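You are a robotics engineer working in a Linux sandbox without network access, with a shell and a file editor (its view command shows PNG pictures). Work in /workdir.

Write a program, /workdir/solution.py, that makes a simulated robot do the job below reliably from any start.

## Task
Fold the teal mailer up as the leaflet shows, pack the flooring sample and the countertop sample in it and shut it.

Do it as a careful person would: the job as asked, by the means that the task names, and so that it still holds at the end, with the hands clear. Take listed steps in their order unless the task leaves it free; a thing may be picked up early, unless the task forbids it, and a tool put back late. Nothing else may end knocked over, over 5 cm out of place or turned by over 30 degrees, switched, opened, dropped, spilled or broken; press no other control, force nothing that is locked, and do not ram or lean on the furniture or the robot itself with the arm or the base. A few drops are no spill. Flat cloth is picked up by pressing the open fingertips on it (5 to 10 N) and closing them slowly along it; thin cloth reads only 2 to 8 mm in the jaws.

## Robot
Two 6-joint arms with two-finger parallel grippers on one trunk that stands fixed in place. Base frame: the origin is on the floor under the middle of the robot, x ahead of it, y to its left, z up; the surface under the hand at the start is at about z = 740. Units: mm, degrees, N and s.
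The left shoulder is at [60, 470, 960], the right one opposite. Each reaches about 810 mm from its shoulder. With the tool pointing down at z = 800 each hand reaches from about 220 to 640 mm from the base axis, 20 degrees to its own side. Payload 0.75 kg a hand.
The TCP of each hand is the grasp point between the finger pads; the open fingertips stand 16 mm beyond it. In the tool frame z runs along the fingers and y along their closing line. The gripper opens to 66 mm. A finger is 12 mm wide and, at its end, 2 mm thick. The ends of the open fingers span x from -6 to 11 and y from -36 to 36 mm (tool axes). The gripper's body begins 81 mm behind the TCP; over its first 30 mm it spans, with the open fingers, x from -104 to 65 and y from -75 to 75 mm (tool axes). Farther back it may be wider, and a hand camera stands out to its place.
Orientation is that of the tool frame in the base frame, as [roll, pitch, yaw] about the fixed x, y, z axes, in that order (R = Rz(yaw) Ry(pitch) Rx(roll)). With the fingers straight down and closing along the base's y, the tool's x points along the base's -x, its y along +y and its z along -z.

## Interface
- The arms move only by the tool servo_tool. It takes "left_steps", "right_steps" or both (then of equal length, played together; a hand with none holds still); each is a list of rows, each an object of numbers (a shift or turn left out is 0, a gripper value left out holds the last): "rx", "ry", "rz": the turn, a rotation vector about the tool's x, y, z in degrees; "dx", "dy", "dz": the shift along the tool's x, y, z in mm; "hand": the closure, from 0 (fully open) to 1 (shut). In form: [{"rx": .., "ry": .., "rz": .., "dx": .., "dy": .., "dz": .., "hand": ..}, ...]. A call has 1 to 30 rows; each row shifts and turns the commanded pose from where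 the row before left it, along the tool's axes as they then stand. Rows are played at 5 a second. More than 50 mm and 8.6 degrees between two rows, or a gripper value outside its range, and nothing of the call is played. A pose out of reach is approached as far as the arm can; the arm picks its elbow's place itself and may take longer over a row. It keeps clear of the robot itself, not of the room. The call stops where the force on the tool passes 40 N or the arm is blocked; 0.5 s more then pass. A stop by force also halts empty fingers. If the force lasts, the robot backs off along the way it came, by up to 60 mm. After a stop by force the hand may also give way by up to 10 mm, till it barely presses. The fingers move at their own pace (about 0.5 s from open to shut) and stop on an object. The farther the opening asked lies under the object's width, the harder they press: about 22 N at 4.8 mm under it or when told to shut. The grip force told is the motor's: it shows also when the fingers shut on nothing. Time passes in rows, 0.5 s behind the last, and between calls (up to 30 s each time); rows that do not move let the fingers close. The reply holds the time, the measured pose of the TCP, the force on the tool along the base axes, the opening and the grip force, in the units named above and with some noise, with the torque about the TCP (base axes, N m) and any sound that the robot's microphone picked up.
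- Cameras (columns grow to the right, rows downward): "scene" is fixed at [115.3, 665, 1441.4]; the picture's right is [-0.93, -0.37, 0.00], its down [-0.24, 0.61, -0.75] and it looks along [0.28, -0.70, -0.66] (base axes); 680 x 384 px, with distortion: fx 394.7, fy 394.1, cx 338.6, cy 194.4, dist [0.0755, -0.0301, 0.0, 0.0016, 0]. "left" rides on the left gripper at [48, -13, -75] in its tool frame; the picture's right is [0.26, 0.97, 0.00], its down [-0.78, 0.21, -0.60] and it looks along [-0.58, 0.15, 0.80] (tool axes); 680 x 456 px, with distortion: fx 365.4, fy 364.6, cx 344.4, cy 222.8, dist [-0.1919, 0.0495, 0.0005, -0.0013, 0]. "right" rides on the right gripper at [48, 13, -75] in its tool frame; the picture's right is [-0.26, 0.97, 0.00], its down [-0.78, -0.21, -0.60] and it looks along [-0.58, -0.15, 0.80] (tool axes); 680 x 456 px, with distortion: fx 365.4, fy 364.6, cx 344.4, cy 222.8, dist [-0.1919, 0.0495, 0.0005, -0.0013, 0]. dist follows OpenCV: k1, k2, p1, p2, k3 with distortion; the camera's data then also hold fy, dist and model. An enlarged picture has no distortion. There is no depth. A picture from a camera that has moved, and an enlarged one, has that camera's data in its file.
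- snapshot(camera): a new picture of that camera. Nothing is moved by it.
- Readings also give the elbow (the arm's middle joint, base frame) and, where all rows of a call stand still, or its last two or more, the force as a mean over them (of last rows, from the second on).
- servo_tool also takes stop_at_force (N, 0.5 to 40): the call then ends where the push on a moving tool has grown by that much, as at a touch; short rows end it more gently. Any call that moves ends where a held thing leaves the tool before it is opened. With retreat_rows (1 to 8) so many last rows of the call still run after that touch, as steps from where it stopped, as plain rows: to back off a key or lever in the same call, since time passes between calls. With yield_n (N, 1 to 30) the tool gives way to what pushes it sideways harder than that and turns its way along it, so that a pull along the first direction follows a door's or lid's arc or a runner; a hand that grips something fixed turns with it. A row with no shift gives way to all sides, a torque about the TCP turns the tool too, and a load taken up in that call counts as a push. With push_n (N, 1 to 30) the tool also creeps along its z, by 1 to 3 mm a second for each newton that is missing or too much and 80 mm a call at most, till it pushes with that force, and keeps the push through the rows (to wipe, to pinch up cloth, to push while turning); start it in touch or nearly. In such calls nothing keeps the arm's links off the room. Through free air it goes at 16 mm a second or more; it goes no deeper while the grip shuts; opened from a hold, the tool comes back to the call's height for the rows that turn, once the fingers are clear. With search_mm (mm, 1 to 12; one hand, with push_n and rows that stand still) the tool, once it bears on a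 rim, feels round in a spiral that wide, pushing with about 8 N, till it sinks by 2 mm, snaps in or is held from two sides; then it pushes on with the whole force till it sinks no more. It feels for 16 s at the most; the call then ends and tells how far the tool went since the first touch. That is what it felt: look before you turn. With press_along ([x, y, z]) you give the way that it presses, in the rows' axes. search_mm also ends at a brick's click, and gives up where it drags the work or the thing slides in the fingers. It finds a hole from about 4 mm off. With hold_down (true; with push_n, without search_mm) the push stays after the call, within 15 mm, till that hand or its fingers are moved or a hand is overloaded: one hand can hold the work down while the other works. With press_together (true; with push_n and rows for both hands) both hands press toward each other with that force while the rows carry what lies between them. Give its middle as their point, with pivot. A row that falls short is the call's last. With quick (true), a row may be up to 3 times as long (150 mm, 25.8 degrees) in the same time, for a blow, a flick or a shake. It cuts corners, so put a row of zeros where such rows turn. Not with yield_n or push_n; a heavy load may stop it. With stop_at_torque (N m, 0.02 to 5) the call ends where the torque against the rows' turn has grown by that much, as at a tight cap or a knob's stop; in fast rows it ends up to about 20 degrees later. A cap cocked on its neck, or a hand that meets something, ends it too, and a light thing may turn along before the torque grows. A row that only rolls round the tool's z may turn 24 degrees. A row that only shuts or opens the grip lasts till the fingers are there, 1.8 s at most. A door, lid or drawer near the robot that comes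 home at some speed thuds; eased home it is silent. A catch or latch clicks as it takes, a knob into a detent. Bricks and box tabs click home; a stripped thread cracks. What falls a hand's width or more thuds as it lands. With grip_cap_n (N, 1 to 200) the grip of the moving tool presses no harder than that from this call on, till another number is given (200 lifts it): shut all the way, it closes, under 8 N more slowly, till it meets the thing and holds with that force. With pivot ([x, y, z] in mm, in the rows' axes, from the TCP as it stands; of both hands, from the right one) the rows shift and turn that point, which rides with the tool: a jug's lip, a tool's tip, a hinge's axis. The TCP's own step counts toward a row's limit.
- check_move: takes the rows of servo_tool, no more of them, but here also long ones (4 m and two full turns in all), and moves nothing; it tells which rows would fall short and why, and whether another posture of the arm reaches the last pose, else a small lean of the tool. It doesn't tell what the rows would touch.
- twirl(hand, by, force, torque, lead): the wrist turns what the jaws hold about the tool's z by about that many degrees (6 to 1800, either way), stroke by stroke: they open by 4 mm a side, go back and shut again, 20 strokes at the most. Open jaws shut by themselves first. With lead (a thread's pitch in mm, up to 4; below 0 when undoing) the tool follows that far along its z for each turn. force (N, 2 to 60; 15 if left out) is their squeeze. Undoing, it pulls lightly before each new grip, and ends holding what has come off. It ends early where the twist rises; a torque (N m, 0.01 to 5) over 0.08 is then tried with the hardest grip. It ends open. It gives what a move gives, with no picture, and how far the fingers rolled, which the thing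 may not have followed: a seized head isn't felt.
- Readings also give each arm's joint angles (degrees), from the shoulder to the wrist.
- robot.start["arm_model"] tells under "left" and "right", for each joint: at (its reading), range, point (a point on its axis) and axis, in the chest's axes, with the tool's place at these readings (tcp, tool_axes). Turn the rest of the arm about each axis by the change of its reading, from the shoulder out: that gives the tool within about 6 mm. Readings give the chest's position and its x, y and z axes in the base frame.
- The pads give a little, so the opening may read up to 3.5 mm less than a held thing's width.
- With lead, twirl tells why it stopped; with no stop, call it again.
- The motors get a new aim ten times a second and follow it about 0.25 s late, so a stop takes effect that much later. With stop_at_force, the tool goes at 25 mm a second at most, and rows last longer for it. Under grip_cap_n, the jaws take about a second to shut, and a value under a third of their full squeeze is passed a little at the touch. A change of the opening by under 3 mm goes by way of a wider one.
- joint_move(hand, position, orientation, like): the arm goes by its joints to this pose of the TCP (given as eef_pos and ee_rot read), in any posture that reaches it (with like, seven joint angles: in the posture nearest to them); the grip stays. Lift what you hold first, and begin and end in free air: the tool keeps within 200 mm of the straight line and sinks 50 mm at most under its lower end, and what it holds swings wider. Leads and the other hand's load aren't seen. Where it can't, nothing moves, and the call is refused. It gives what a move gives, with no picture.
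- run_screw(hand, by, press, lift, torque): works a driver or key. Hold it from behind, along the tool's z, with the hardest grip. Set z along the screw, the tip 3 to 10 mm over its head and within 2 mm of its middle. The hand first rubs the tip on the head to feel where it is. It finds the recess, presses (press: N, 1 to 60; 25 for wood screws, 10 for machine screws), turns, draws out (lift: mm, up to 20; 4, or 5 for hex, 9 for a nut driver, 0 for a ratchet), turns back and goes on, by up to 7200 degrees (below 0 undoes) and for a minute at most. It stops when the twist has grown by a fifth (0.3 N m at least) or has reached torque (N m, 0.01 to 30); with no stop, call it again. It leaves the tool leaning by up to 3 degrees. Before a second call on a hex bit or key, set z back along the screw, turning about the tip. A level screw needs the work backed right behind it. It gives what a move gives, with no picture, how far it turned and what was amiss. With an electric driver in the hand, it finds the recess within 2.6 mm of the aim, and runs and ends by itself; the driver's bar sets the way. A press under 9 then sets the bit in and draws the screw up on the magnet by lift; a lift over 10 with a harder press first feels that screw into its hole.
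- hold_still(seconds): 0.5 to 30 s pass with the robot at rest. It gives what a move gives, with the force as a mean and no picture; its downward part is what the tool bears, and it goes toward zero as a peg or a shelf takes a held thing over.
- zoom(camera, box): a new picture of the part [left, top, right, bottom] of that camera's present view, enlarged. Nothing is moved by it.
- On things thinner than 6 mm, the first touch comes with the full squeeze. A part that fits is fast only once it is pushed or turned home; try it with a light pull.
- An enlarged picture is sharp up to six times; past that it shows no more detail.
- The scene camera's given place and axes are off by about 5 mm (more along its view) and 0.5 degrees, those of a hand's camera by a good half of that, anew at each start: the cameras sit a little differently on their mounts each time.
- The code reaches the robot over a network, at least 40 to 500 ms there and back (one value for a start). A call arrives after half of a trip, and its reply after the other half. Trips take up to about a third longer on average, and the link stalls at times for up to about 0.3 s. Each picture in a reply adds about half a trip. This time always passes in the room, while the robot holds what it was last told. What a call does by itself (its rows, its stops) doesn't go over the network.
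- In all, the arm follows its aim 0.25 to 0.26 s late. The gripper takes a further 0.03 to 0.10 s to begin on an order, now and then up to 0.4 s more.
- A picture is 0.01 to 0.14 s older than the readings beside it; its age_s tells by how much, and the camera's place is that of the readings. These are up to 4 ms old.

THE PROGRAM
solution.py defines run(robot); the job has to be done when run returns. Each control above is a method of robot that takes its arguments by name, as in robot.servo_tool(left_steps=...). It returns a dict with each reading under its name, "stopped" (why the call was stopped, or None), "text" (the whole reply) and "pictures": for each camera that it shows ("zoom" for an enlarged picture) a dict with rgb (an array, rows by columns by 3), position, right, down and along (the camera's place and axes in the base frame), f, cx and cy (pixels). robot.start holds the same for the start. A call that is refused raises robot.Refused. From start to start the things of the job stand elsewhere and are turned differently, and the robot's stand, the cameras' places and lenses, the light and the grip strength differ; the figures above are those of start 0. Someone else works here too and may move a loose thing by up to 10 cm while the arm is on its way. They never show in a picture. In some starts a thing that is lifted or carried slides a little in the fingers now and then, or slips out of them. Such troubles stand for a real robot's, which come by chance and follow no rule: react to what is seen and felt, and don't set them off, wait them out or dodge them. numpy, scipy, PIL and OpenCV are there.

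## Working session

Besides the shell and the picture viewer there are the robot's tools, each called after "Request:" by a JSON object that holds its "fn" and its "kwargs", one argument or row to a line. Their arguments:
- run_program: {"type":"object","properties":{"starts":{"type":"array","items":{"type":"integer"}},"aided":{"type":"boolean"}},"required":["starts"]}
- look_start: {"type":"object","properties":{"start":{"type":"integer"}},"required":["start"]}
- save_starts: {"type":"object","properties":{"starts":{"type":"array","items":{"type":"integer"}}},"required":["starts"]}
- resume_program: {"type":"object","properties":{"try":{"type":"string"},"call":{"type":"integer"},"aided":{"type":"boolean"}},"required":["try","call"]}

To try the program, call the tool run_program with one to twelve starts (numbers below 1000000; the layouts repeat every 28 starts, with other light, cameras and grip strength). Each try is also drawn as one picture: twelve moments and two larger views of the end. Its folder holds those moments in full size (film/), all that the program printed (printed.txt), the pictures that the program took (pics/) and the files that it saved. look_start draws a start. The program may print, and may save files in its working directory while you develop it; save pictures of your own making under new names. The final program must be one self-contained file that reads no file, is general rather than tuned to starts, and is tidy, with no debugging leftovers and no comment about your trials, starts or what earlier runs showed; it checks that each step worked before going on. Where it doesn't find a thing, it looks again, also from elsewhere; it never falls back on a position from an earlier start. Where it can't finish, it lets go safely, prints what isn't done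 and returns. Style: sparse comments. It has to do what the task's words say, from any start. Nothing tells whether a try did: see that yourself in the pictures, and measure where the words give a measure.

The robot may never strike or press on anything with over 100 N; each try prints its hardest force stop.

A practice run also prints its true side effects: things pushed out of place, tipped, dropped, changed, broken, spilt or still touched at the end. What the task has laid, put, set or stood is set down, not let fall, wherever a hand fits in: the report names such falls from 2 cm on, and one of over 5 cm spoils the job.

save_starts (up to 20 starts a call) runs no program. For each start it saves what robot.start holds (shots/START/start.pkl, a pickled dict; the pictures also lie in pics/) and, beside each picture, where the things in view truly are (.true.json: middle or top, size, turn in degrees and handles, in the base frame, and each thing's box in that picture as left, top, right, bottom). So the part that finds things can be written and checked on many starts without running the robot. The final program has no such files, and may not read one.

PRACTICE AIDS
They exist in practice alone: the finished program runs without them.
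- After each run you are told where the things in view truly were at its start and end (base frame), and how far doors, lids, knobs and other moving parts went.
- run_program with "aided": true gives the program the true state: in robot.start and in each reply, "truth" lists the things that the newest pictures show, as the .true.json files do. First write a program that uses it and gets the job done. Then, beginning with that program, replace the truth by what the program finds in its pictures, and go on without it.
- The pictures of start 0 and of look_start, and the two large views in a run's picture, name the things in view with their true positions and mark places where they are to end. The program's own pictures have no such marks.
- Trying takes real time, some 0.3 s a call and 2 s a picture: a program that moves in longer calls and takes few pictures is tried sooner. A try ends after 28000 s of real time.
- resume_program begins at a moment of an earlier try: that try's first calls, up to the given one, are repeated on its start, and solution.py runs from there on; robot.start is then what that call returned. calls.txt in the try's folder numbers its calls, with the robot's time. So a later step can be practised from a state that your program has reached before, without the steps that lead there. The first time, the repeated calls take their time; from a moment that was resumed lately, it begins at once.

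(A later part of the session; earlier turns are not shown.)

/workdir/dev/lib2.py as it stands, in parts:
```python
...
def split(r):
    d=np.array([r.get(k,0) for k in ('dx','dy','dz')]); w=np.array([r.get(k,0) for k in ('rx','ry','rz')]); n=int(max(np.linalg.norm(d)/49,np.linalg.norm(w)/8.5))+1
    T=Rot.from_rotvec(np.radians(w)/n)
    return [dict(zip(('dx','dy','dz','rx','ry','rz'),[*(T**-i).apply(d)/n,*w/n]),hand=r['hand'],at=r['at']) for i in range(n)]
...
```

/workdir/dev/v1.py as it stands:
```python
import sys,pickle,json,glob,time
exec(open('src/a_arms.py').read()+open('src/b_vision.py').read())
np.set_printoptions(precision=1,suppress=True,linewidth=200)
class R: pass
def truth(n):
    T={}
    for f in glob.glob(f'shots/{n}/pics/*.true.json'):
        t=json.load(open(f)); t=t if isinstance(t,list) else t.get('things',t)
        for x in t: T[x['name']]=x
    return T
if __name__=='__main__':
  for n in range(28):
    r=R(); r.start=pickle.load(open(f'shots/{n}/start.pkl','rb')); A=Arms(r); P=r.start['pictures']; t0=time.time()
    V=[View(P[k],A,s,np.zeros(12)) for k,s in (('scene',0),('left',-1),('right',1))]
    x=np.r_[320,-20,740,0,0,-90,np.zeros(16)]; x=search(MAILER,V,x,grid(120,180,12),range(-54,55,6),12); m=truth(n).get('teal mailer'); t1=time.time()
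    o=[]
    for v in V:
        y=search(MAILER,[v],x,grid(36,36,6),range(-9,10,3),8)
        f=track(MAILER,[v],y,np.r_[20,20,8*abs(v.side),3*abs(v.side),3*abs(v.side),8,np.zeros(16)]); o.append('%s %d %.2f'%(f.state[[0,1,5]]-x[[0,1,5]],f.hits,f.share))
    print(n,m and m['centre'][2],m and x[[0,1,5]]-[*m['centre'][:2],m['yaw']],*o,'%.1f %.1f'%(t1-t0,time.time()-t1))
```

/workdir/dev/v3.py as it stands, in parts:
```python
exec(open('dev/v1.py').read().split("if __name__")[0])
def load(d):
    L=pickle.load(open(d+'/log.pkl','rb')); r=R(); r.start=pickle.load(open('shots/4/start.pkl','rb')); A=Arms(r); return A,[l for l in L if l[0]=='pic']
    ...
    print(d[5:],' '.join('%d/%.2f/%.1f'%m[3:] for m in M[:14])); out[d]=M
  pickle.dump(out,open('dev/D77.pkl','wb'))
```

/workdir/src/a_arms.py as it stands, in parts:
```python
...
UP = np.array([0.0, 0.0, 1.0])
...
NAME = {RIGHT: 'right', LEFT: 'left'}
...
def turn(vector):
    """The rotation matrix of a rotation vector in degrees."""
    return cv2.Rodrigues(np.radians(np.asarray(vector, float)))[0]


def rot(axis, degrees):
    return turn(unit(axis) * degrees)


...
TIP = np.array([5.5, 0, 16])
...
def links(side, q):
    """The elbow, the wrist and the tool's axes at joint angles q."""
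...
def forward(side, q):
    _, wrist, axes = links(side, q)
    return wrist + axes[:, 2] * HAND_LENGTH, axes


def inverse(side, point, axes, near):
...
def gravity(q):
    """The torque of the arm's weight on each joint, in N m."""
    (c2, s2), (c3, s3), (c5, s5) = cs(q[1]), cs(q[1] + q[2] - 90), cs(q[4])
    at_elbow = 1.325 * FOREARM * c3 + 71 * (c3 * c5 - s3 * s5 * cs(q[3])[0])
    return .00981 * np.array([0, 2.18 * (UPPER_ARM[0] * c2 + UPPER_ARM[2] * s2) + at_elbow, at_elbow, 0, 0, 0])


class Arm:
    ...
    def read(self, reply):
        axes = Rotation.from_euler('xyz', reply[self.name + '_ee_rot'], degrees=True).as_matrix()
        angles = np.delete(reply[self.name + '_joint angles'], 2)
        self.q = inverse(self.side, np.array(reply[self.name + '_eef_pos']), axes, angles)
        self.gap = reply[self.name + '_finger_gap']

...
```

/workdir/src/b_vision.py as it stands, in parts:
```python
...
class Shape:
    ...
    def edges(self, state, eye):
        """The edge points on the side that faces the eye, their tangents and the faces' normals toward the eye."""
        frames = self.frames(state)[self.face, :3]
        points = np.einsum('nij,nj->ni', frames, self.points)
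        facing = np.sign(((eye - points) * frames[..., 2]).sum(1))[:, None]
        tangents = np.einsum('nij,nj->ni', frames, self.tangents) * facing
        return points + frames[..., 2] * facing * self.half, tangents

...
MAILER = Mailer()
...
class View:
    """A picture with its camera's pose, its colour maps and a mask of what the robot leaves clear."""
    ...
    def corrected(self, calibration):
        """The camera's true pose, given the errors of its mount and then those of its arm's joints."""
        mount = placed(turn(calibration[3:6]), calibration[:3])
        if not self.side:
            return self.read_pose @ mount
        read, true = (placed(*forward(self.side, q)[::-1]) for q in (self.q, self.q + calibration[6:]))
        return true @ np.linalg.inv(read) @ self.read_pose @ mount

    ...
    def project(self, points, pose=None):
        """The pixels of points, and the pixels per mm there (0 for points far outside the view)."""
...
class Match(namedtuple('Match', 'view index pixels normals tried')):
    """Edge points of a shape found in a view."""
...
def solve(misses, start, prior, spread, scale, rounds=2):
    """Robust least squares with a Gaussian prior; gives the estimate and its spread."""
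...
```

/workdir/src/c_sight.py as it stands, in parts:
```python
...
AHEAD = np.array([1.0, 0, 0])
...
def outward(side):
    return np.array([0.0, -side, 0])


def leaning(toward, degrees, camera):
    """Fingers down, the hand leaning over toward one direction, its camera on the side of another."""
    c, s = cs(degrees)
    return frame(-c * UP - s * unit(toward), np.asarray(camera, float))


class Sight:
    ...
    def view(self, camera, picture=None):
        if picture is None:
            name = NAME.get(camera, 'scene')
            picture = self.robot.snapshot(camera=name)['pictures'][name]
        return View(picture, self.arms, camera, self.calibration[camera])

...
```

```bash
cd /workdir && cat > dev/v4.py <<'E'
exec(open('dev/v1.py').read().split("if __name__")[0])
D=pickle.load(open('dev/D77.pkl','rb'))
def grav6(side,q):
    e,w,Rt=links(side,q); g=gravity(q); c=Rt[:,2]*75; R3=turn((0,0,side*q[0]))@turn((0,q[1]+q[2]-90,0)); R4=R3@turn((side*q[3],0,0)); t=np.cross(c,[0,0,-.95*9.81e-3])
    g[3]=t@R3[:,0]*side; g[4]=t@R4[:,1]; return g
def pose(v,c):
    if not v.side: return v.corrected(c[:6])
    c2=c[:12].copy(); c2[6:]+=c[12:18]*v.g+c[18:24]*v.slack+c[24:30]*np.tanh(v.g/.1); P=v.corrected(c2); P[:3,3]+=c[30:33]; return P
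base=[3,3,3,.35,.35,.35,1.5,1.5,1.5,3,3,3]
MOD={'off':base+[0]*21,'flex':base+[0,.3,.3,.5,.5,0]+[0]*15,'lash':base+[0,.3,.3,.5,.5,0]+[.3]*6+[0]*9,'all':base+[0,.3,.3,.5,.5,0]+[.3]*6+[0,0,0,.3,.3,0]+[3]*3}
for d,M in D.items():
    ms=[]
    for vv,m,st,hits,share,_ in M:
        v=View.__new__(View); vars(v).update(vv)
        if v.side: v.g=grav6(v.side,v.q)
        if share>.8: ms.append(Match(v,*m))
    T=ms[0].view.T['teal mailer']; print(d[5:],T['centre'][:2],T['yaw'])
    for name in sys.argv[1].split(','):
        sp=np.r_[30,30,0,0,0,10,5,5,9,.5,.5,.5,MOD[name],MOD[name]]; x0=np.r_[M[0][2][:6],np.zeros(72)]; x0[2:5]=740,0,0
        cal=lambda x,s:x[6:12] if not s else x[12:45] if s<0 else x[45:]
        cache={}
        def one(i,m,x):
            c=cal(x,m.view.side); key=(i,x[:6].tobytes(),c.tobytes())
            if key not in cache:
                k2=(i,x[:6].tobytes())
                if k2 not in cache: cache[k2]=MAILER.edges(np.r_[x[:6],np.zeros(16)],m.view.eye)[0][m.index]
                cache[key]=((m.view.project(cache[k2],pose(m.view,c))[0]-m.pixels)*m.normals).sum(1)
            return cache[key]
        f=lambda x:np.concatenate([one(i,m,x) for i,m in enumerate(ms)]); x=x0
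        for sc in (30,10,3,1.5,1): x,s=solve(f,x,x0,sp,sc,1)
        print('  ',name,x[[0,1,5]],'res',' '.join('%.1f'%np.median(np.abs(one(i,m,x))) for i,m in enumerate(ms)))
        if len(sys.argv)>2:
            for k in (-1,1): print('      ',' '.join('%.2f'%a for a,b in zip(cal(x,k),MOD[name]) if b))
E
python3 dev/v4.py off,flex,lash | cut -c1-150
```

```text
077_start10 [366.0, -87.0] -110.0
   off [ 363.1  -86.2 -109.8] res 0.4 0.5 0.5 0.3 0.4 0.4 0.4 0.4 0.5 0.5 0.4 0.8 0.6 0.6 0.5 0.2 0.4 0.6 0.5 0.8 0.6 0.6 0.5 0.6
   flex [ 363.7  -85.7 -109.7] res 0.4 0.5 0.5 0.4 0.4 0.4 0.4 0.4 0.4 0.5 0.4 0.8 0.6 0.5 0.3 0.3 0.3 0.5 0.5 0.6 0.5 0.6 0.5 0.6
   lash [ 364.3  -85.3 -109.8] res 0.4 0.5 0.4 0.3 0.4 0.4 0.5 0.4 0.4 0.5 0.3 0.7 0.5 0.4 0.2 0.3 0.2 0.5 0.4 0.3 0.6 0.6 0.5 0.6
077_start17 [357.0, -156.0] -59.0
   off [ 346.2 -159.   -59.3] res 0.5 0.5 0.4 1.3 0.4 0.4 0.6 0.3 0.3 0.9 0.5 0.6 0.4 0.8 0.4 0.6 0.4 0.4 0.5 0.5 0.7 0.6 0.5 0.4 0.5
   flex [ 346.7 -159.3  -59.3] res 0.5 0.5 0.4 1.0 0.4 0.3 0.6 0.3 0.3 1.0 0.5 0.6 0.4 0.4 0.4 0.7 0.5 0.5 0.5 0.4 0.6 0.5 0.4 0.3 0.5
   lash [ 347.7 -159.6  -59.2] res 0.5 0.4 0.4 0.8 0.4 0.2 0.5 0.3 0.4 0.9 0.8 0.7 0.4 0.4 0.4 0.2 0.7 0.4 0.4 0.5 0.8 0.4 0.4 0.3 0.4
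077_start19 [255.0, -82.0] -111.0
   off [ 252.3  -83.3 -111.8] res 0.6 0.7 0.8 1.0 0.6 0.6 0.5 0.4 0.4 0.4 0.7 0.5 0.7 0.4 0.4 0.4 0.9 0.9 0.5 0.9 0.8
   flex [ 252.5  -83.6 -111.8] res 0.6 0.6 0.8 0.6 0.6 0.9 0.4 0.3 0.5 0.4 0.7 0.5 0.6 0.4 0.4 0.5 0.9 0.8 0.4 0.9 0.8
   lash [ 253.2  -83.8 -111.8] res 0.6 0.6 0.7 0.3 0.4 0.5 0.3 0.3 0.4 0.5 0.6 0.6 0.6 0.3 0.4 0.5 0.8 0.7 0.6 0.8 0.8
077_start26 [352.0, -38.0] -112.0
   off [ 346.8  -37.7 -112.5] res 0.3 0.5 0.6 0.4 0.6 0.4 0.3 0.6 0.7 0.6 0.5 0.6 0.6 0.7 0.6 0.4 0.5 0.6 0.6 0.6 0.7 0.5 0.5 0.3
   flex [ 347.5  -36.7 -112.4] res 0.3 0.5 0.7 0.3 0.6 0.4 0.4 0.6 0.8 0.6 0.4 0.6 0.6 0.6 0.5 0.3 0.5 0.6 0.5 0.5 0.6 0.5 0.5 0.3
   lash [ 348.5  -36.  -112.4] res 0.3 0.5 0.5 0.4 0.6 0.3 0.3 0.6 0.8 0.6 0.5 0.5 0.6 0.6 0.4 0.3 0.5 0.6 0.4 0.3 0.6 0.5 0.4 0.3
077_start4 [339.0, 38.0] -89.0
   off [337.8  37.3 -89.7] res 0.3 0.8 0.6 1.0 0.5 0.5 0.5 0.9 0.7 0.5 0.7 0.6 0.3 0.6 0.4 0.5 0.5 0.5 0.5 0.7 0.6 0.9 0.4 0.5 0.6 0.3
   flex [338.5  37.3 -89.7] res 0.3 0.7 0.5 0.9 0.4 0.3 0.4 0.8 0.6 0.4 0.5 0.6 0.3 0.5 0.5 0.5 0.5 0.4 0.6 0.5 0.3 0.8 0.3 0.4 0.5 0.3
   lash [339.   37.5 -89.7] res 0.4 0.6 0.4 0.8 0.5 0.4 0.4 0.8 0.6 0.5 0.3 0.6 0.4 0.5 0.4 0.5 0.4 0.3 0.5 0.4 0.5 0.5 0.5 0.4 0.5 0.3
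077_start5 [279.0, 18.0] -74.0
   off [291.4  18.  -74. ] res 0.4 0.4 0.6 0.3 0.2 0.3 0.3 0.3 0.3 0.4 0.4 0.4 0.3 0.3 0.3 0.5 0.3 0.4 0.4
   flex [291.2  17.8 -74. ] res 0.4 0.5 0.5 0.3 0.2 0.3 0.4 0.3 0.3 0.4 0.4 0.4 0.2 0.3 0.3 0.5 0.3 0.3 0.4
   lash [290.6  17.1 -74.1] res 0.4 0.4 0.5 0.3 0.2 0.3 0.3 0.3 0.3 0.4 0.4 0.4 0.3 0.3 0.3 0.4 0.2 0.4 0.4
077_start6 [307.0, 96.0] -101.0
   off [ 302.9   96.5 -100.6] res 0.3 0.6 0.7 0.6 0.7 0.5 0.5 0.7 0.7 0.5 0.9 0.5 0.4 0.6 0.7 0.6 0.6 0.4 0.7 0.4 0.5 0.7 0.6 0.6 0.6 0.3
   flex [ 302.4   97.  -100.5] res 0.3 0.6 0.9 0.6 0.6 0.5 0.4 0.7 0.7 0.4 0.7 0.5 0.3 0.6 0.6 0.6 0.7 0.5 0.8 0.4 0.6 0.7 0.5 0.6 0.5 0.3
   lash [ 302.9   97.  -100.6] res 0.3 0.6 0.7 0.5 0.6 0.5 0.4 0.6 0.7 0.5 0.7 0.5 0.4 0.6 0.7 0.6 0.5 0.4 0.6 0.4 0.6 0.5 0.6 0.5 0.4 0.3
077_start9 [338.0, 37.0] -122.0
   off [ 337.6   33.2 -121.9] res 0.3 0.7 0.7 0.5 0.5 0.7 0.5 0.8 0.8 0.7 0.6 0.7 0.8 0.7 0.7 0.4 0.4 0.3 0.4
   flex [ 337.5   33.  -122. ] res 0.3 0.7 0.7 0.5 0.5 0.5 0.4 0.8 0.7 0.7 0.5 0.7 0.8 0.7 0.7 0.4 0.4 0.3 0.4
   lash [ 338.3   33.6 -121.9] res 0.3 0.6 0.6 0.5 0.3 0.4 0.5 0.7 0.8 0.5 0.5 0.6 0.3 0.4 0.3 0.5 0.4 0.3 0.4
```

```bash
cd /workdir && sed -i 's/+\[3\]\*3}/+[3]*3,"base":base+[0]*18+[8]*3}/' dev/v4.py && python3 dev/v4.py off,base 1 | cut -c1-130 | grep -A6 -E "start(17|5|26) "
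```

```text
077_start17 [357.0, -156.0] -59.0
   off [ 346.2 -159.   -59.3] res 0.5 0.5 0.4 1.3 0.4 0.4 0.6 0.3 0.3 0.9 0.5 0.6 0.4 0.8 0.4 0.6 0.4 0.4 0.5 0.5 0.7 0.6 0.5 0.4 
       -1.92 0.21 3.82 -0.02 -0.07 -0.04 1.00 -0.26 0.47 -0.11 -0.47 0.54
       -3.98 2.22 -0.96 -0.25 -0.03 -0.03 -0.23 -0.18 0.50 -1.02 3.13 -4.10
   base [ 354.2 -161.4  -58.4] res 0.2 0.5 0.5 0.6 0.6 0.5 0.4 0.4 0.4 0.9 0.4 0.6 0.4 0.5 0.4 0.5 0.3 0.4 0.4 0.4 0.3 0.6 0.5 0.4
       -1.71 0.04 3.60 -0.05 -0.06 -0.03 -0.20 -0.19 0.49 -0.15 -0.46 0.36 -4.11 -9.39 0.98
       -4.14 2.47 -1.98 -0.34 -0.04 -0.04 0.51 -0.44 0.94 -1.12 3.16 -4.23 14.08 -3.20 -0.75
--
077_start26 [352.0, -38.0] -112.0
   off [ 346.8  -37.7 -112.5] res 0.3 0.5 0.6 0.4 0.6 0.4 0.3 0.6 0.7 0.6 0.5 0.6 0.6 0.7 0.6 0.4 0.5 0.6 0.6 0.6 0.7 0.5 0.5 0.3
       -1.18 2.93 -5.37 0.03 0.15 0.06 0.90 0.32 -0.21 -2.09 1.13 4.37
       -0.96 -1.76 -2.29 0.17 -0.26 -0.17 -0.74 0.02 -0.19 2.21 1.88 0.35
   base [ 349.1  -35.3 -112.5] res 0.3 0.5 0.5 0.7 0.6 0.3 0.3 0.5 0.6 0.7 0.5 0.5 0.5 0.6 0.7 0.4 0.5 0.7 0.5 0.6 0.8 0.5 0.6 0.3
       -1.24 2.68 -5.37 0.01 0.20 0.09 0.71 0.59 -0.25 -2.10 1.10 4.24 1.00 0.50 2.86
       -1.35 -1.59 -3.03 0.13 -0.25 -0.16 -0.88 -0.09 -0.03 2.16 1.92 0.22 2.32 4.49 -0.66
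--
077_start5 [279.0, 18.0] -74.0
   off [291.4  18.  -74. ] res 0.4 0.4 0.6 0.3 0.2 0.3 0.3 0.3 0.3 0.4 0.4 0.4 0.3 0.3 0.3 0.5 0.3 0.4 0.4
       1.75 -1.87 -0.01 -0.25 0.11 -0.00 -1.68 0.18 -0.71 3.67 -1.41 3.49
       1.08 0.17 -2.28 -0.32 -0.01 -0.01 -0.08 0.20 -0.31 0.77 -3.56 0.97
   base [291.5  17.7 -74.2] res 0.4 0.4 0.6 0.3 0.2 0.4 0.3 0.3 0.4 0.4 0.3 0.4 0.2 0.3 0.4 0.5 0.3 0.4 0.4
       1.97 -1.56 -0.45 -0.24 0.10 -0.01 -1.54 0.10 -0.62 3.66 -1.38 3.40 1.73 -0.57 -0.62
       0.93 0.43 -2.73 -0.33 -0.02 -0.01 -0.43 0.27 -0.37 0.75 -3.50 0.89 -2.75 1.91 0.02
```

```bash
cd /workdir && cat > dev/v5.py <<'E'
exec(open('dev/v4.py').read().split("for d,M in")[0])
MOD['base']=base+[0]*18+[8]*3; MOD['bl']=base+[0]*6+[.15]*6+[0]*6+[8]*3; MOD['bf']=base+[0,.3,.3,0,0,0]+[0]*12+[8]*3
def bundle(M,use,name):
    ms=[m for i,m in M if i in use]
    sp=np.r_[30,30,0,0,0,10,5,5,9,.5,.5,.5,MOD[name],MOD[name],1]; x0=np.r_[X0,np.zeros(73)]; cache={}
    def one(i,m,x):
        c=cal(x,m.view.side); key=(i,x[:6].tobytes(),c.tobytes())
        if key not in cache:
            k2=(i,x[:6].tobytes())
            if k2 not in cache: cache[k2]=MAILER.edges(np.r_[x[:6],np.zeros(16)],m.view.eye)[0][m.index]
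            cache[key]=((m.view.project(cache[k2],pose(m.view,c))[0]-m.pixels)*m.normals).sum(1)
        return cache[key]-x[-1]*np.linalg.norm(m.normals,axis=1)
    f=lambda x:np.concatenate([one(i,m,x) for i,m in enumerate(ms)]); x=x0
    for sc in (30,10,3,1.5,1): x,s=solve(f,x,x0,sp,sc,1)
    return x,s,[np.median(np.abs(one(100+i,m,x))) for i,m in M]
cal=lambda x,s:x[6:12] if not s else x[12:45] if s<0 else x[45:78]
def tips(x):
    out=[]
    for s in NAME:
        c=cal(x,s); o=outward(s)
        for p,R in (((0,226,0),(o,0,-AHEAD)),((80,140,0),(o,0,-AHEAD)),((-57,-40,40),(o,28,-o-.2*AHEAD)),((0,90,40),(-AHEAD,8,-AHEAD)),((0,200,60),(o,45,-AHEAD)),((60,50,130),(o,60,-AHEAD))):
            q=inverse(s,np.array([310+p[0],-s*p[1],740+p[2]]),leaning(*R),np.array([40,30,70,0,60,40.])); P,A=forward(s,q+c[6:12]+c[12:18]*gravity(q)); out.append(rot(UP,-x[5])@(P+A@TIP+c[30:33]-x[:3]))
    return np.array(out)
exec(open('src/c_sight.py').read()); CAL={}
for d,M0 in D.items():
    M=[]
    for i,(vv,m,st,hits,share,_) in enumerate(M0):
        v=View.__new__(View); vars(v).update(vv)
        if v.side: v.g=grav6(v.side,v.q)
        if share>.7: M.append((i,Match(v,*m)))
    X0=M0[0][2][:6].copy(); X0[2:5]=740,0,0
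    x,s,r=bundle(M,range(30),'base'); T=tips(x); CAL[d]=x; print(d[5:],'bias %.2f res %.2f %.2f'%(x[-1],np.mean(r),max(r)),'mount',cal(x,-1)[:3],cal(x,1)[:3],cal(s,1)[:3],'base',cal(x,-1)[30:],cal(x,1)[30:]); o=[]
    for use,name in [(range(30),'bl'),(range(30),'bf')]+[([0,1,2]+[3+k for k in ks]+[14+k for k in ks],'base') for ks in ((1,2,7,9),(1,2,5,7,9),(0,2,4,7,8,9))]:
        y,s,r=bundle(M,use,name); e=np.linalg.norm(tips(y)-T,axis=1); o.append('%.2f/%.2f tip %.1f/%.1f'%(np.mean(r),max(r),e.mean(),e.max()))
    print('    ',' | '.join(o))
pickle.dump(CAL,open('dev/CAL.pkl','wb'))
E
time python3 dev/v5.py
```

```text
077_start10 bias 0.04 res 0.49 0.95 mount [-0.8  0.   0.5] [0.8 1.8 3.6] [0.6 0.8 1. ] base [ 1.  -3.7  0.7] [ 4.7  1.  -1.9]
     0.46/0.76 tip 0.2/0.5 | 0.49/0.86 tip 0.7/1.3 | 0.68/3.02 tip 1.7/3.5 | 0.60/1.41 tip 1.2/3.0 | 0.57/1.55 tip 0.8/1.2
077_start17 bias -0.07 res 0.45 0.89 mount [-1.7  0.   3.6] [-4.3  2.4 -2.1] [0.7 0.7 0.8] base [-4.1 -9.2  0.8] [14.1 -3.2 -0.9]
     0.41/0.78 tip 0.5/1.3 | 0.44/0.86 tip 0.4/0.9 | 0.60/1.59 tip 1.6/2.3 | 0.47/1.30 tip 0.8/1.3 | 0.54/1.00 tip 1.5/1.8
077_start19 bias 0.68 res 0.54 0.90 mount [-0.9  0.6 -2.2] [-1.6  1.5 -0.8] [0.7 0.9 1.1] base [-5.8 -0.2 -2.2] [1.9 0.2 5.5]
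     0.54/0.86 tip 0.4/0.8 | 0.53/0.95 tip 0.7/1.1 | 0.73/1.52 tip 1.8/2.7 | 0.64/1.07 tip 1.2/1.8 | 0.67/1.37 tip 1.1/2.2
077_start26 bias -0.25 res 0.52 0.80 mount [-1.2  2.5 -5.4] [-1.  -2.1 -2.7] [0.6 0.6 0.9] base [1.4 0.7 2.7] [2.5 4.3 0.3]
     0.47/0.73 tip 0.5/0.8 | 0.50/0.78 tip 1.1/1.8 | 0.72/2.22 tip 1.5/3.7 | 0.67/1.21 tip 1.4/2.7 | 0.66/1.58 tip 1.4/1.7
077_start4 bias -0.42 res 0.52 1.01 mount [-2.7  1.2 -5.1] [-0.1  2.   3. ] [0.6 0.6 0.8] base [-2.6 -5.  -1.8] [5.5 0.6 0.2]
     0.49/0.96 tip 0.7/1.1 | 0.49/1.36 tip 1.4/2.7 | 0.74/2.22 tip 2.1/2.6 | 0.58/1.70 tip 1.7/2.8 | 0.55/1.15 tip 1.3/1.7
077_start5 bias -0.12 res 0.36 0.65 mount [ 1.9 -1.6 -0.5] [ 1.1  0.4 -2.7] [0.6 0.7 1. ] base [ 1.5 -0.5 -0.4] [-2.5  1.6 -0. ]
     0.36/0.60 tip 0.4/0.8 | 0.36/0.65 tip 0.5/0.6 | 0.64/3.25 tip 1.4/2.4 | 0.40/0.66 tip 0.9/1.6 | 0.51/0.96 tip 0.7/1.2
077_start6 bias -0.28 res 0.54 0.85 mount [-0.8 -2.3 -0.1] [-0.2  0.8  1.3] [0.5 0.5 0.7] base [3.1 2.2 0.2] [-5.7  5.   2.6]
     0.47/0.70 tip 0.8/1.7 | 0.51/0.87 tip 1.0/1.8 | 0.71/1.98 tip 1.6/2.8 | 0.64/1.60 tip 1.6/2.5 | 0.61/1.13 tip 1.0/1.4
077_start9 bias 0.12 res 0.59 1.18 mount [ 0.5 -1.1 -4.2] [ 0.4 -0.2  3. ] [0.6 0.7 0.9] base [ 0.5  1.1 -1.9] [-4.5  4.1 -0.5]
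     0.52/1.10 tip 0.8/1.4 | 0.58/1.21 tip 0.5/1.1 | 1.18/4.22 tip 2.7/6.0 | 1.06/4.22 tip 2.4/5.9 | 0.65/1.11 tip 0.8/1.5
real	1m31.951s
user	1m57.141s
sys	0m0.288s
```

```bash
cd /workdir && ls -la . src dev | head -120 && wc -l src/*.py dev/lib2.py dev/s?.py && cat src/a_arms.py
```

```text
.:
total 76
drwxr-xr-x  8 agent agent  4096 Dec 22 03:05 .
drwxr-xr-x 22 root  root   4096 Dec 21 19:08 ..
drwxr-xr-x  2 agent agent  4096 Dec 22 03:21 dev
drwxr-xr-x  2 agent agent  4096 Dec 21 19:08 pics
drwxr-xr-x 87 agent agent  4096 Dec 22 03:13 runs
drwxr-xr-x 30 agent agent  4096 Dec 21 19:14 shots
-rw-r--r--  1 agent agent 32001 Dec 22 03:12 solution.py
drwxr-xr-x  2 agent agent  4096 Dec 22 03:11 src
drwxr-xr-x  3 agent agent  4096 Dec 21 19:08 start0

dev:
total 25016
drwxr-xr-x 2 agent agent     4096 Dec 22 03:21 .
drwxr-xr-x 8 agent agent     4096 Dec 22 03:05 ..
-rw-r--r-- 1 agent agent     5590 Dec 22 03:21 CAL.pkl
-rw-r--r-- 1 agent agent 11433855 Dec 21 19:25 D4.pkl
-rw-r--r-- 1 agent agent  1678857 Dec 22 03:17 D77.pkl
-rw-r--r-- 1 agent agent      469 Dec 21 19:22 a1.py
-rw-r--r-- 1 agent agent      709 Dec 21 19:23 a2.py
-rw-r--r-- 1 agent agent     1056 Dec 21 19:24 a3.py
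-rw-r--r-- 1 agent agent     1193 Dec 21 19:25 a4.py
-rw-r--r-- 1 agent agent     1355 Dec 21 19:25 a5.py
-rw-r--r-- 1 agent agent      631 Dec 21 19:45 a6.py
-rw-r--r-- 1 agent agent      437 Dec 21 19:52 a7.py
-rw-r--r-- 1 agent agent     1238 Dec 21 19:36 a8.py
-rw-r--r-- 1 agent agent      549 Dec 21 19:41 a9.py
-rw-r--r-- 1 agent agent     1073 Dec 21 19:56 b1.py
-rw-r--r-- 1 agent agent     1493 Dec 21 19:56 b2.py
-rw-r--r-- 1 agent agent      722 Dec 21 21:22 b3.py
-rw-r--r-- 1 agent agent  1954343 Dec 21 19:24 blank.png
-rw-r--r-- 1 agent agent      593 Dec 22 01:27 c1.py
-rw-r--r-- 1 agent agent     1224 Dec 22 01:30 c2.py
-rw-r--r-- 1 agent agent      550 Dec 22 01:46 c3.py
-rw-r--r-- 1 agent agent     1296 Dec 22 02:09 c4.py
-rw-r--r-- 1 agent agent     3634 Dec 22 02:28 dry.py
-rw-r--r-- 1 agent agent     3705 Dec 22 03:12 dry2.py
-rw-r--r-- 1 agent agent     1154 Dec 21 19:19 e1.py
-rw-r--r-- 1 agent agent     1203 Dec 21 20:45 e10.py
-rw-r--r-- 1 agent agent      966 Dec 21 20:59 e11.py
-rw-r--r-- 1 agent agent     1207 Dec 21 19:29 e2.py
-rw-r--r-- 1 agent agent      899 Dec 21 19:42 e3.py
-rw-r--r-- 1 agent agent      667 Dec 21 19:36 e4.py
-rw-r--r-- 1 agent agent     1206 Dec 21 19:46 e5.py
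-rw-r--r-- 1 agent agent      847 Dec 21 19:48 e5b.py
-rw-r--r-- 1 agent agent      723 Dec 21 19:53 e6.py
-rw-r--r-- 1 agent agent     1092 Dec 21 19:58 e7.py
-rw-r--r-- 1 agent agent     1125 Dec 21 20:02 e8.py
-rw-r--r-- 1 agent agent      248 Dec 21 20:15 e9.py
-rw-r--r-- 1 agent agent     5795 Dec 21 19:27 geo.py
-rw-r--r-- 1 agent agent     2940 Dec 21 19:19 lib0.py
-rw-r--r-- 1 agent agent     8458 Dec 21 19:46 lib1.py
-rw-r--r-- 1 agent agent    10970 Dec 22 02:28 lib2.py
-rw-r--r-- 1 agent agent      659 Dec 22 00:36 lp.py
-rw-r--r-- 1 agent agent      466 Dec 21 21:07 mk.py
-rw-r--r-- 1 agent agent      600 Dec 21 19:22 mont.py
-rw-r--r-- 1 agent agent      828 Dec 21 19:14 ov.py
-rw-r--r-- 1 agent agent  4818904 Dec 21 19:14 ov0.png
-rw-r--r-- 1 agent agent  4723825 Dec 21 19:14 ov1.png
-rw-r--r-- 1 agent agent     2293 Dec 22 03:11 over.py
-rw-r--r-- 1 agent agent     1809 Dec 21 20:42 p1.py
-rw-r--r-- 1 agent agent      953 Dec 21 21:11 q.py
-rw-r--r-- 1 agent agent     7014 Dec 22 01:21 s1.py
-rw-r--r-- 1 agent agent     2277 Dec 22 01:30 s2.py
-rw-r--r-- 1 agent agent     1561 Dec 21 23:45 s3.py
-rw-r--r-- 1 agent agent      396 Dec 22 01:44 s4.py
-rw-r--r-- 1 agent agent     4690 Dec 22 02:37 s5.py
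-rw-r--r-- 1 agent agent     5386 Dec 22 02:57 s6.py
-rw-r--r-- 1 agent agent      268 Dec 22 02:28 s9.py
-rw-r--r-- 1 agent agent   719259 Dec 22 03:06 t.png
-rw-r--r-- 1 agent agent     1006 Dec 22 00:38 t1.py
-rw-r--r-- 1 agent agent     1151 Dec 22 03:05 v1.py
-rw-r--r-- 1 agent agent      712 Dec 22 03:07 v2.py
-rw-r--r-- 1 agent agent     1125 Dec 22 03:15 v3.py
-rw-r--r-- 1 agent agent     2071 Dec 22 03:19 v4.py
-rw-r--r-- 1 agent agent     2410 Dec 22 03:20 v5.py
-rw-r--r-- 1 agent agent     1041 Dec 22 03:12 x1.py

src:
total 44
drwxr-xr-x 2 agent agent  4096 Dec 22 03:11 .
drwxr-xr-x 8 agent agent  4096 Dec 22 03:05 ..
-rw-r--r-- 1 agent agent 13547 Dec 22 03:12 a_arms.py
-rw-r--r-- 1 agent agent 13302 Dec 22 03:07 b_vision.py
-rw-r--r-- 1 agent agent  1818 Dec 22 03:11 c_sight.py
  325 src/a_arms.py
  261 src/b_vision.py
   44 src/c_sight.py
  177 dev/lib2.py
  104 dev/s1.py
   30 dev/s2.py
   20 dev/s3.py
    6 dev/s4.py
   67 dev/s5.py
   72 dev/s6.py
    5 dev/s9.py
 1111 total
"""Folds the teal mailer, packs the two samples in it and shuts it.

Units are mm, degrees and N. Points on the mailer are (u, v, z) from the middle of its floor:
u to the right, v toward the lid, z up from the table. A side is +1 (right) or -1 (left).
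"""
from collections import namedtuple

import cv2
import numpy as np
from scipy.spatial.transform import Rotation

TABLE = 740.0
PLATE_EDGE, PLATE_TOP = 180.0, 833.0
UP = np.array([0.0, 0.0, 1.0])
FREE = np.zeros(3)
RIGHT, LEFT = 1, -1
NAME = {RIGHT: 'right', LEFT: 'left'}


class Failed(Exception):
    """A step did not work out."""


# ---------------------------------------------------------------- geometry

def unit(v):
    v = np.asarray(v, float)
    return v / np.linalg.norm(v)


def cs(degrees):
    return np.cos(np.radians(degrees)), np.sin(np.radians(degrees))


def turn(vector):
    """The rotation matrix of a rotation vector in degrees."""
    return cv2.Rodrigues(np.radians(np.asarray(vector, float)))[0]


def rot(axis, degrees):
    return turn(unit(axis) * degrees)


def frame(z, x):
    z = unit(z)
    x = unit(x - z * np.dot(x, z))
    return np.c_[x, np.cross(z, x), z]


def wrap(degrees, period=360):
    return (degrees + period / 2) % period - period / 2


# ---------------------------------------------------------------- arms

UPPER_ARM, FOREARM, HAND_LENGTH = np.array([59.55, 0, 300]), 300.0, 199.8
FLANGE = np.array([[0.0, 0, 1], [0, 1, 0], [-1, 0, 0]])
TIP = np.array([5.5, 0, 16])
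OPENING = 66.0
# The joints' give under a load (degrees per N m), their sag and their friction (degrees).
GIVE = np.array([.2, .2, .16, .8, .42, 1])
SAG = np.array([0, .16, .13, 0, 0, 0])
FRICTION = np.array([.2, .42, .2, .22, .3, .25])

# A waypoint of the fingertips; what is left as None stays as it was.
Way = namedtuple('Way', 'point axes gap force', defaults=(None, None, None))
Row = namedtuple('Row', 'point axes gap')


def shoulder(side):
    return np.array([60, -470 * side, 960.0])


def links(side, q):
    """The elbow, the wrist and the tool's axes at joint angles q."""
    axes = turn((0, 0, side * q[0])) @ turn((0, q[1], 0))
    elbow = shoulder(side) + axes @ UPPER_ARM
    axes = axes @ turn((0, q[2] - 90, 0))
    wrist = elbow + axes[:, 0] * FOREARM
    return elbow, wrist, axes @ turn((side * q[3], 0, 0)) @ turn((0, q[4], 0)) @ turn((side * q[5], 0, 0)) @ FLANGE


def forward(side, q):
    _, wrist, axes = links(side, q)
    return wrist + axes[:, 2] * HAND_LENGTH, axes


def inverse(side, point, axes, near):
    w = point - axes[:, 2] * HAND_LENGTH - shoulder(side)
    upper, crank = np.linalg.norm(UPPER_ARM), np.arctan2(UPPER_ARM[0], UPPER_ARM[2])
    bend = np.arccos(np.clip((w @ w - upper ** 2 - FOREARM ** 2) / (2 * upper * FOREARM), -1, 1))
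    lean = np.arctan2(np.hypot(*w[:2]), w[2]) - np.arctan2(FOREARM * np.sin(bend), upper + FOREARM * np.cos(bend))
    waist, q2, q3 = np.degrees([np.arctan2(w[1], w[0]), lean - crank, bend + crank])
    m = (turn((0, 0, waist)) @ turn((0, q2 + q3 - 90, 0))).T @ axes @ FLANGE.T
    q4, q5, q6 = np.degrees([np.arctan2(m[1, 0], -m[2, 0]), np.arccos(np.clip(m[0, 0], -1, 1)),
                             np.arctan2(m[0, 1], m[0, 2])])
    postures = [near + wrap(np.array([side * waist, q2, q3, side * (q4 + flip), sign * q5, side * (q6 + flip)]) - near)
                for sign, flip in ((1, 0), (-1, 180))]
    return min(postures, key=lambda q: np.abs(q - near).sum())


def gravity(q):
    """The torque of the arm's weight on each joint, in N m."""
    (c2, s2), (c3, s3), (c5, s5) = cs(q[1]), cs(q[1] + q[2] - 90), cs(q[4])
    at_elbow = 1.325 * FOREARM * c3 + 71 * (c3 * c5 - s3 * s5 * cs(q[3])[0])
    return .00981 * np.array([0, 2.18 * (UPPER_ARM[0] * c2 + UPPER_ARM[2] * s2) + at_elbow, at_elbow, 0, 0, 0])


class Arm:
    """One arm: where its fingertips are, and the commands that bring its soft joints to an aim."""

    def __init__(self, side, reply):
        self.side, self.name = side, NAME[side]
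        self.tip = TIP
        self.offsets = np.zeros(6)
        self.table = 0.0
        self.read(reply)
        self.opening = min(self.gap, OPENING)
        self.aim = self.q.copy()
        self.slack, self.bias, self.load = np.zeros((3, 6))
        self.command = self.row()

    def read(self, reply):
        axes = Rotation.from_euler('xyz', reply[self.name + '_ee_rot'], degrees=True).as_matrix()
        angles = np.delete(reply[self.name + '_joint angles'], 2)
        self.q = inverse(self.side, np.array(reply[self.name + '_eef_pos']), axes, angles)
        self.gap = reply[self.name + '_finger_gap']

    def pose(self, q):
        point, axes = forward(self.side, q + self.offsets)
        return point + axes @ self.tip, axes

    @property
    def point(self):
        return self.pose(self.q)[0]

    @property
    def goal(self):
        return self.pose(self.aim)[0]

    @property
    def axes(self):
        return self.pose(self.aim)[1]

    def joints(self, point, axes, near):
        return inverse(self.side, point - axes @ self.tip, axes, near + self.offsets) - self.offsets

    def stay(self):
        """Takes the place that the fingertips have got to as their aim."""
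        self.aim = self.joints(self.point, self.axes, self.aim)
        return self.point

    def row(self):
        weight = gravity(self.aim)
        lead = self.slack * (FRICTION + .1 * np.abs(weight)) - SAG * weight + self.load + self.bias
        return Row(*forward(self.side, self.aim + lead), self.opening)

    def torques(self, q, force):
        point = self.pose(q)[0]
        return np.array([(self.pose(q + .01 * d)[0] - point) @ force for d in np.eye(6)]) / np.radians(10)

    def path(self, end, end_axes, step, swing_step):
        """Joint angles along a straight line; the wrist rolls the long way round where its range asks for it."""
        start, axes = self.pose(self.aim)
        swing = Rotation.align_vectors(end_axes[:, 2], axes[:, 2])[0].as_rotvec(degrees=True)
        short = Rotation.from_matrix((turn(swing) @ axes).T @ end_axes).as_rotvec(degrees=True)[2]
        paths = []
        for twist in (short, short - 360 * np.sign(short)):
            count = np.ceil(max(1, np.linalg.norm(end - start) / step, np.linalg.norm([*swing, twist]) / swing_step))
            path = [self.aim]
            for t in np.arange(1, count + 1) / count:
                between = turn(swing * t) @ axes @ turn((0, 0, twist * t))
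                path.append(self.joints(start + (end - start) * t, between, path[-1]))
            paths.append(np.array(path[1:]))
            if np.abs(paths[-1]).max() < 174:
                break
        return min(paths, key=lambda path: np.abs(path).max())

    def rows(self, ways, step, swing_step):
        rows = []
        for way in (Way(*w) for w in ways):
            path = self.path(np.asarray(way.point, float), self.axes if way.axes is None else way.axes, step, swing_step)
            gaps = np.linspace(self.opening, self.opening if way.gap is None else way.gap, len(path) + 1)[1:]
            for q, gap in zip(path, gaps):
                load = self.load if way.force is None else GIVE * self.torques(q, way.force)
                growth = (load - self.load) * ((load - self.load) * load > 0)
                self.slack = np.clip(self.slack + (q - self.aim + growth) / .12, -1, 1)
                self.aim, self.load, self.opening = q, load, gap
                rows.append(self.row())
        return rows

    def spheres(self):
        """Spheres (x, y, z, radius) that cover the arm, to mask it in pictures."""
        elbow, wrist, axes = links(self.side, self.q + self.offsets)
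        arm = [(*p, 48) for p in np.r_[np.linspace(shoulder(self.side), elbow, 8), np.linspace(elbow, wrist, 8)]]
        hand = [(0, 0, z, 45) for z in (-170, -130)] + [(-75, 0, -120, 38), (55, 0, -82, 26)]
        hand += [(0, y, -90, 28) for y in range(-60, 61, 30)]
        hand += [(5.5 - .06 * s, k * (self.gap / 2 + 1 + .25 * s), 16 - s, 7 + .3 * s)
                 for s in (0, 5, 11, 18, 26, 36, 48, 62) for k in (1, -1)]
        hand = np.array(hand)
        return np.r_[arm, np.c_[wrist + (hand[:, :3] + UP * HAND_LENGTH) @ axes.T, hand[:, 3]]]


class Arms:
    """Plays waypoints on both arms. Indexed by side."""

    def __init__(self, robot):
        self.robot = robot
        self.reply = robot.start
        self.arm = {side: Arm(side, robot.start) for side in NAME}
        self.heard = ''
        self.jams = 0

    def __getitem__(self, side):
        return self.arm[side]

    def take(self, reply):
        self.reply = reply
        self.heard += reply.get('heard') or ''
        for arm in self.arm.values():
            arm.read(reply)

    def sync(self, side, row):
        """Sets the commanded pose absolutely, as a stop leaves it unknown."""
        arm = self[side]
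        angles = Rotation.from_matrix(row.axes).as_euler('xyz', degrees=True)
        self.take(self.robot.joint_move(hand=arm.name, position=row.point.tolist(), orientation=angles.tolist(),
                                        like=self.reply[arm.name + '_joint angles']))
        arm.command = row

    def steps(self, side, rows):
        steps, last = [], self[side].command
        for row in rows:
            shift = last.axes.T @ (row.point - last.point)
            spin = Rotation.from_matrix(last.axes.T @ row.axes).as_rotvec(degrees=True)
            steps.append(dict(zip(('dx', 'dy', 'dz', 'rx', 'ry', 'rz'), map(float, (*shift, *spin))),
                              hand=float(np.clip(1 - row.gap / OPENING, 0, 1))))
            last = row
        return steps

    def within_limits(self, side, rows):
        out = [self[side].command]
        for row in rows:
            last = out[-1]
            spin = Rotation.from_matrix(last.axes.T @ row.axes).as_rotvec(degrees=True)
            count = int(max(np.linalg.norm(row.point - last.point) / 49, np.linalg.norm(spin) / 8.5)) + 1
            out += [Row(last.point + (row.point - last.point) * t, last.axes @ turn(spin * t), row.gap)
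                    for t in np.arange(1, count + 1) / count]
        return out[1:]

    def play(self, rows, rest=0, **options):
        rows = {side: self.within_limits(side, r) for side, r in rows.items()}
        count = max(map(len, rows.values())) + rest
        rows = {side: r + r[-1:] * (count - len(r)) for side, r in rows.items()}
        done = 0
        while done < count:
            steps = {NAME[side] + '_steps': self.steps(side, r[done:done + 30]) for side, r in rows.items()}
            try:
                self.take(self.robot.servo_tool(**steps, **options))
            except self.robot.Refused as refusal:
                self.halt(rows, str(refusal))
            stop = self.reply['stopped']
            if stop and 'held thing' not in stop:
                self.halt(rows, stop)
            done = done + int(stop.split()[3]) if stop else min(done + 30, count)
            for side, r in rows.items():
                self[side].command = r[done - 1]
                if stop:
                    self.sync(side, r[done - 1])
            if 'out of reach' in self.reply['text']:
                self.halt(rows, 'out of reach')

    def halt(self, sides, why):
        for side in sides:
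            arm = self[side]
            arm.aim, arm.opening = arm.q.copy(), arm.command.gap
            arm.slack, arm.bias, arm.load = np.zeros((3, 6))
            self.sync(side, arm.row())
        raise Failed('an arm was stopped: ' + why)

    def together(self, ways, step=30, swing=5.5, rest=0, **options):
        self.play({side: self[side].rows(w, step, swing) for side, w in ways.items()}, rest, **options)

    def go(self, side, *ways, **options):
        self.together({side: ways}, **options)

    def settle(self, side, tries=3, tolerance=.8):
        """Takes up what the joints' friction has left of the way to the aim."""
        arm = self[side]
        for _ in range(tries):
            if np.linalg.norm(arm.point - arm.goal) <= tolerance:
                break
            error = arm.aim - arm.q
            off = np.abs(error) > .06
            arm.bias = arm.bias + error * off * np.where(arm.slack * np.sign(error) > .6, 1, .5)
            arm.slack = np.where(off, np.sign(error), arm.slack)
            self.play({side: [arm.row()]})

    def calm(self, side):
        """Centres the command in the friction band, so that a resting arm does not creep."""
        self[side].slack = np.zeros(6)
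        self.play({side: [self[side].row()]})

    def grip(self, side, gap=0, rest=3):
        self[side].opening = gap
        self.play({side: [self[side].row()]}, rest, grip_cap_n=200)

    def press(self, side, force):
        self.go(side, (self[side].stay(), None, None, -force * UP))
        self.calm(side)

    def land(self, sides, force, step=2.5):
        """Lowers the fingertips till they sink no more, and presses them down."""
        start = {side: self[side].goal for side in sides}
        sinking = list(sides)
        for k in range(1, 14):
            height = {side: self[side].point[2] for side in sinking}
            self.together({side: [(start[side] - UP * k * step,)] for side in sinking})
            sinking = [side for side in sinking if k == 1 or height[side] - self[side].point[2] > .45 * step]
            if not sinking:
                break
        self.together({side: [(self[side].stay(), None, None, -force * UP)] for side in sides})

    def wait(self, seconds):
        self.take(self.robot.hold_still(seconds=seconds))
```

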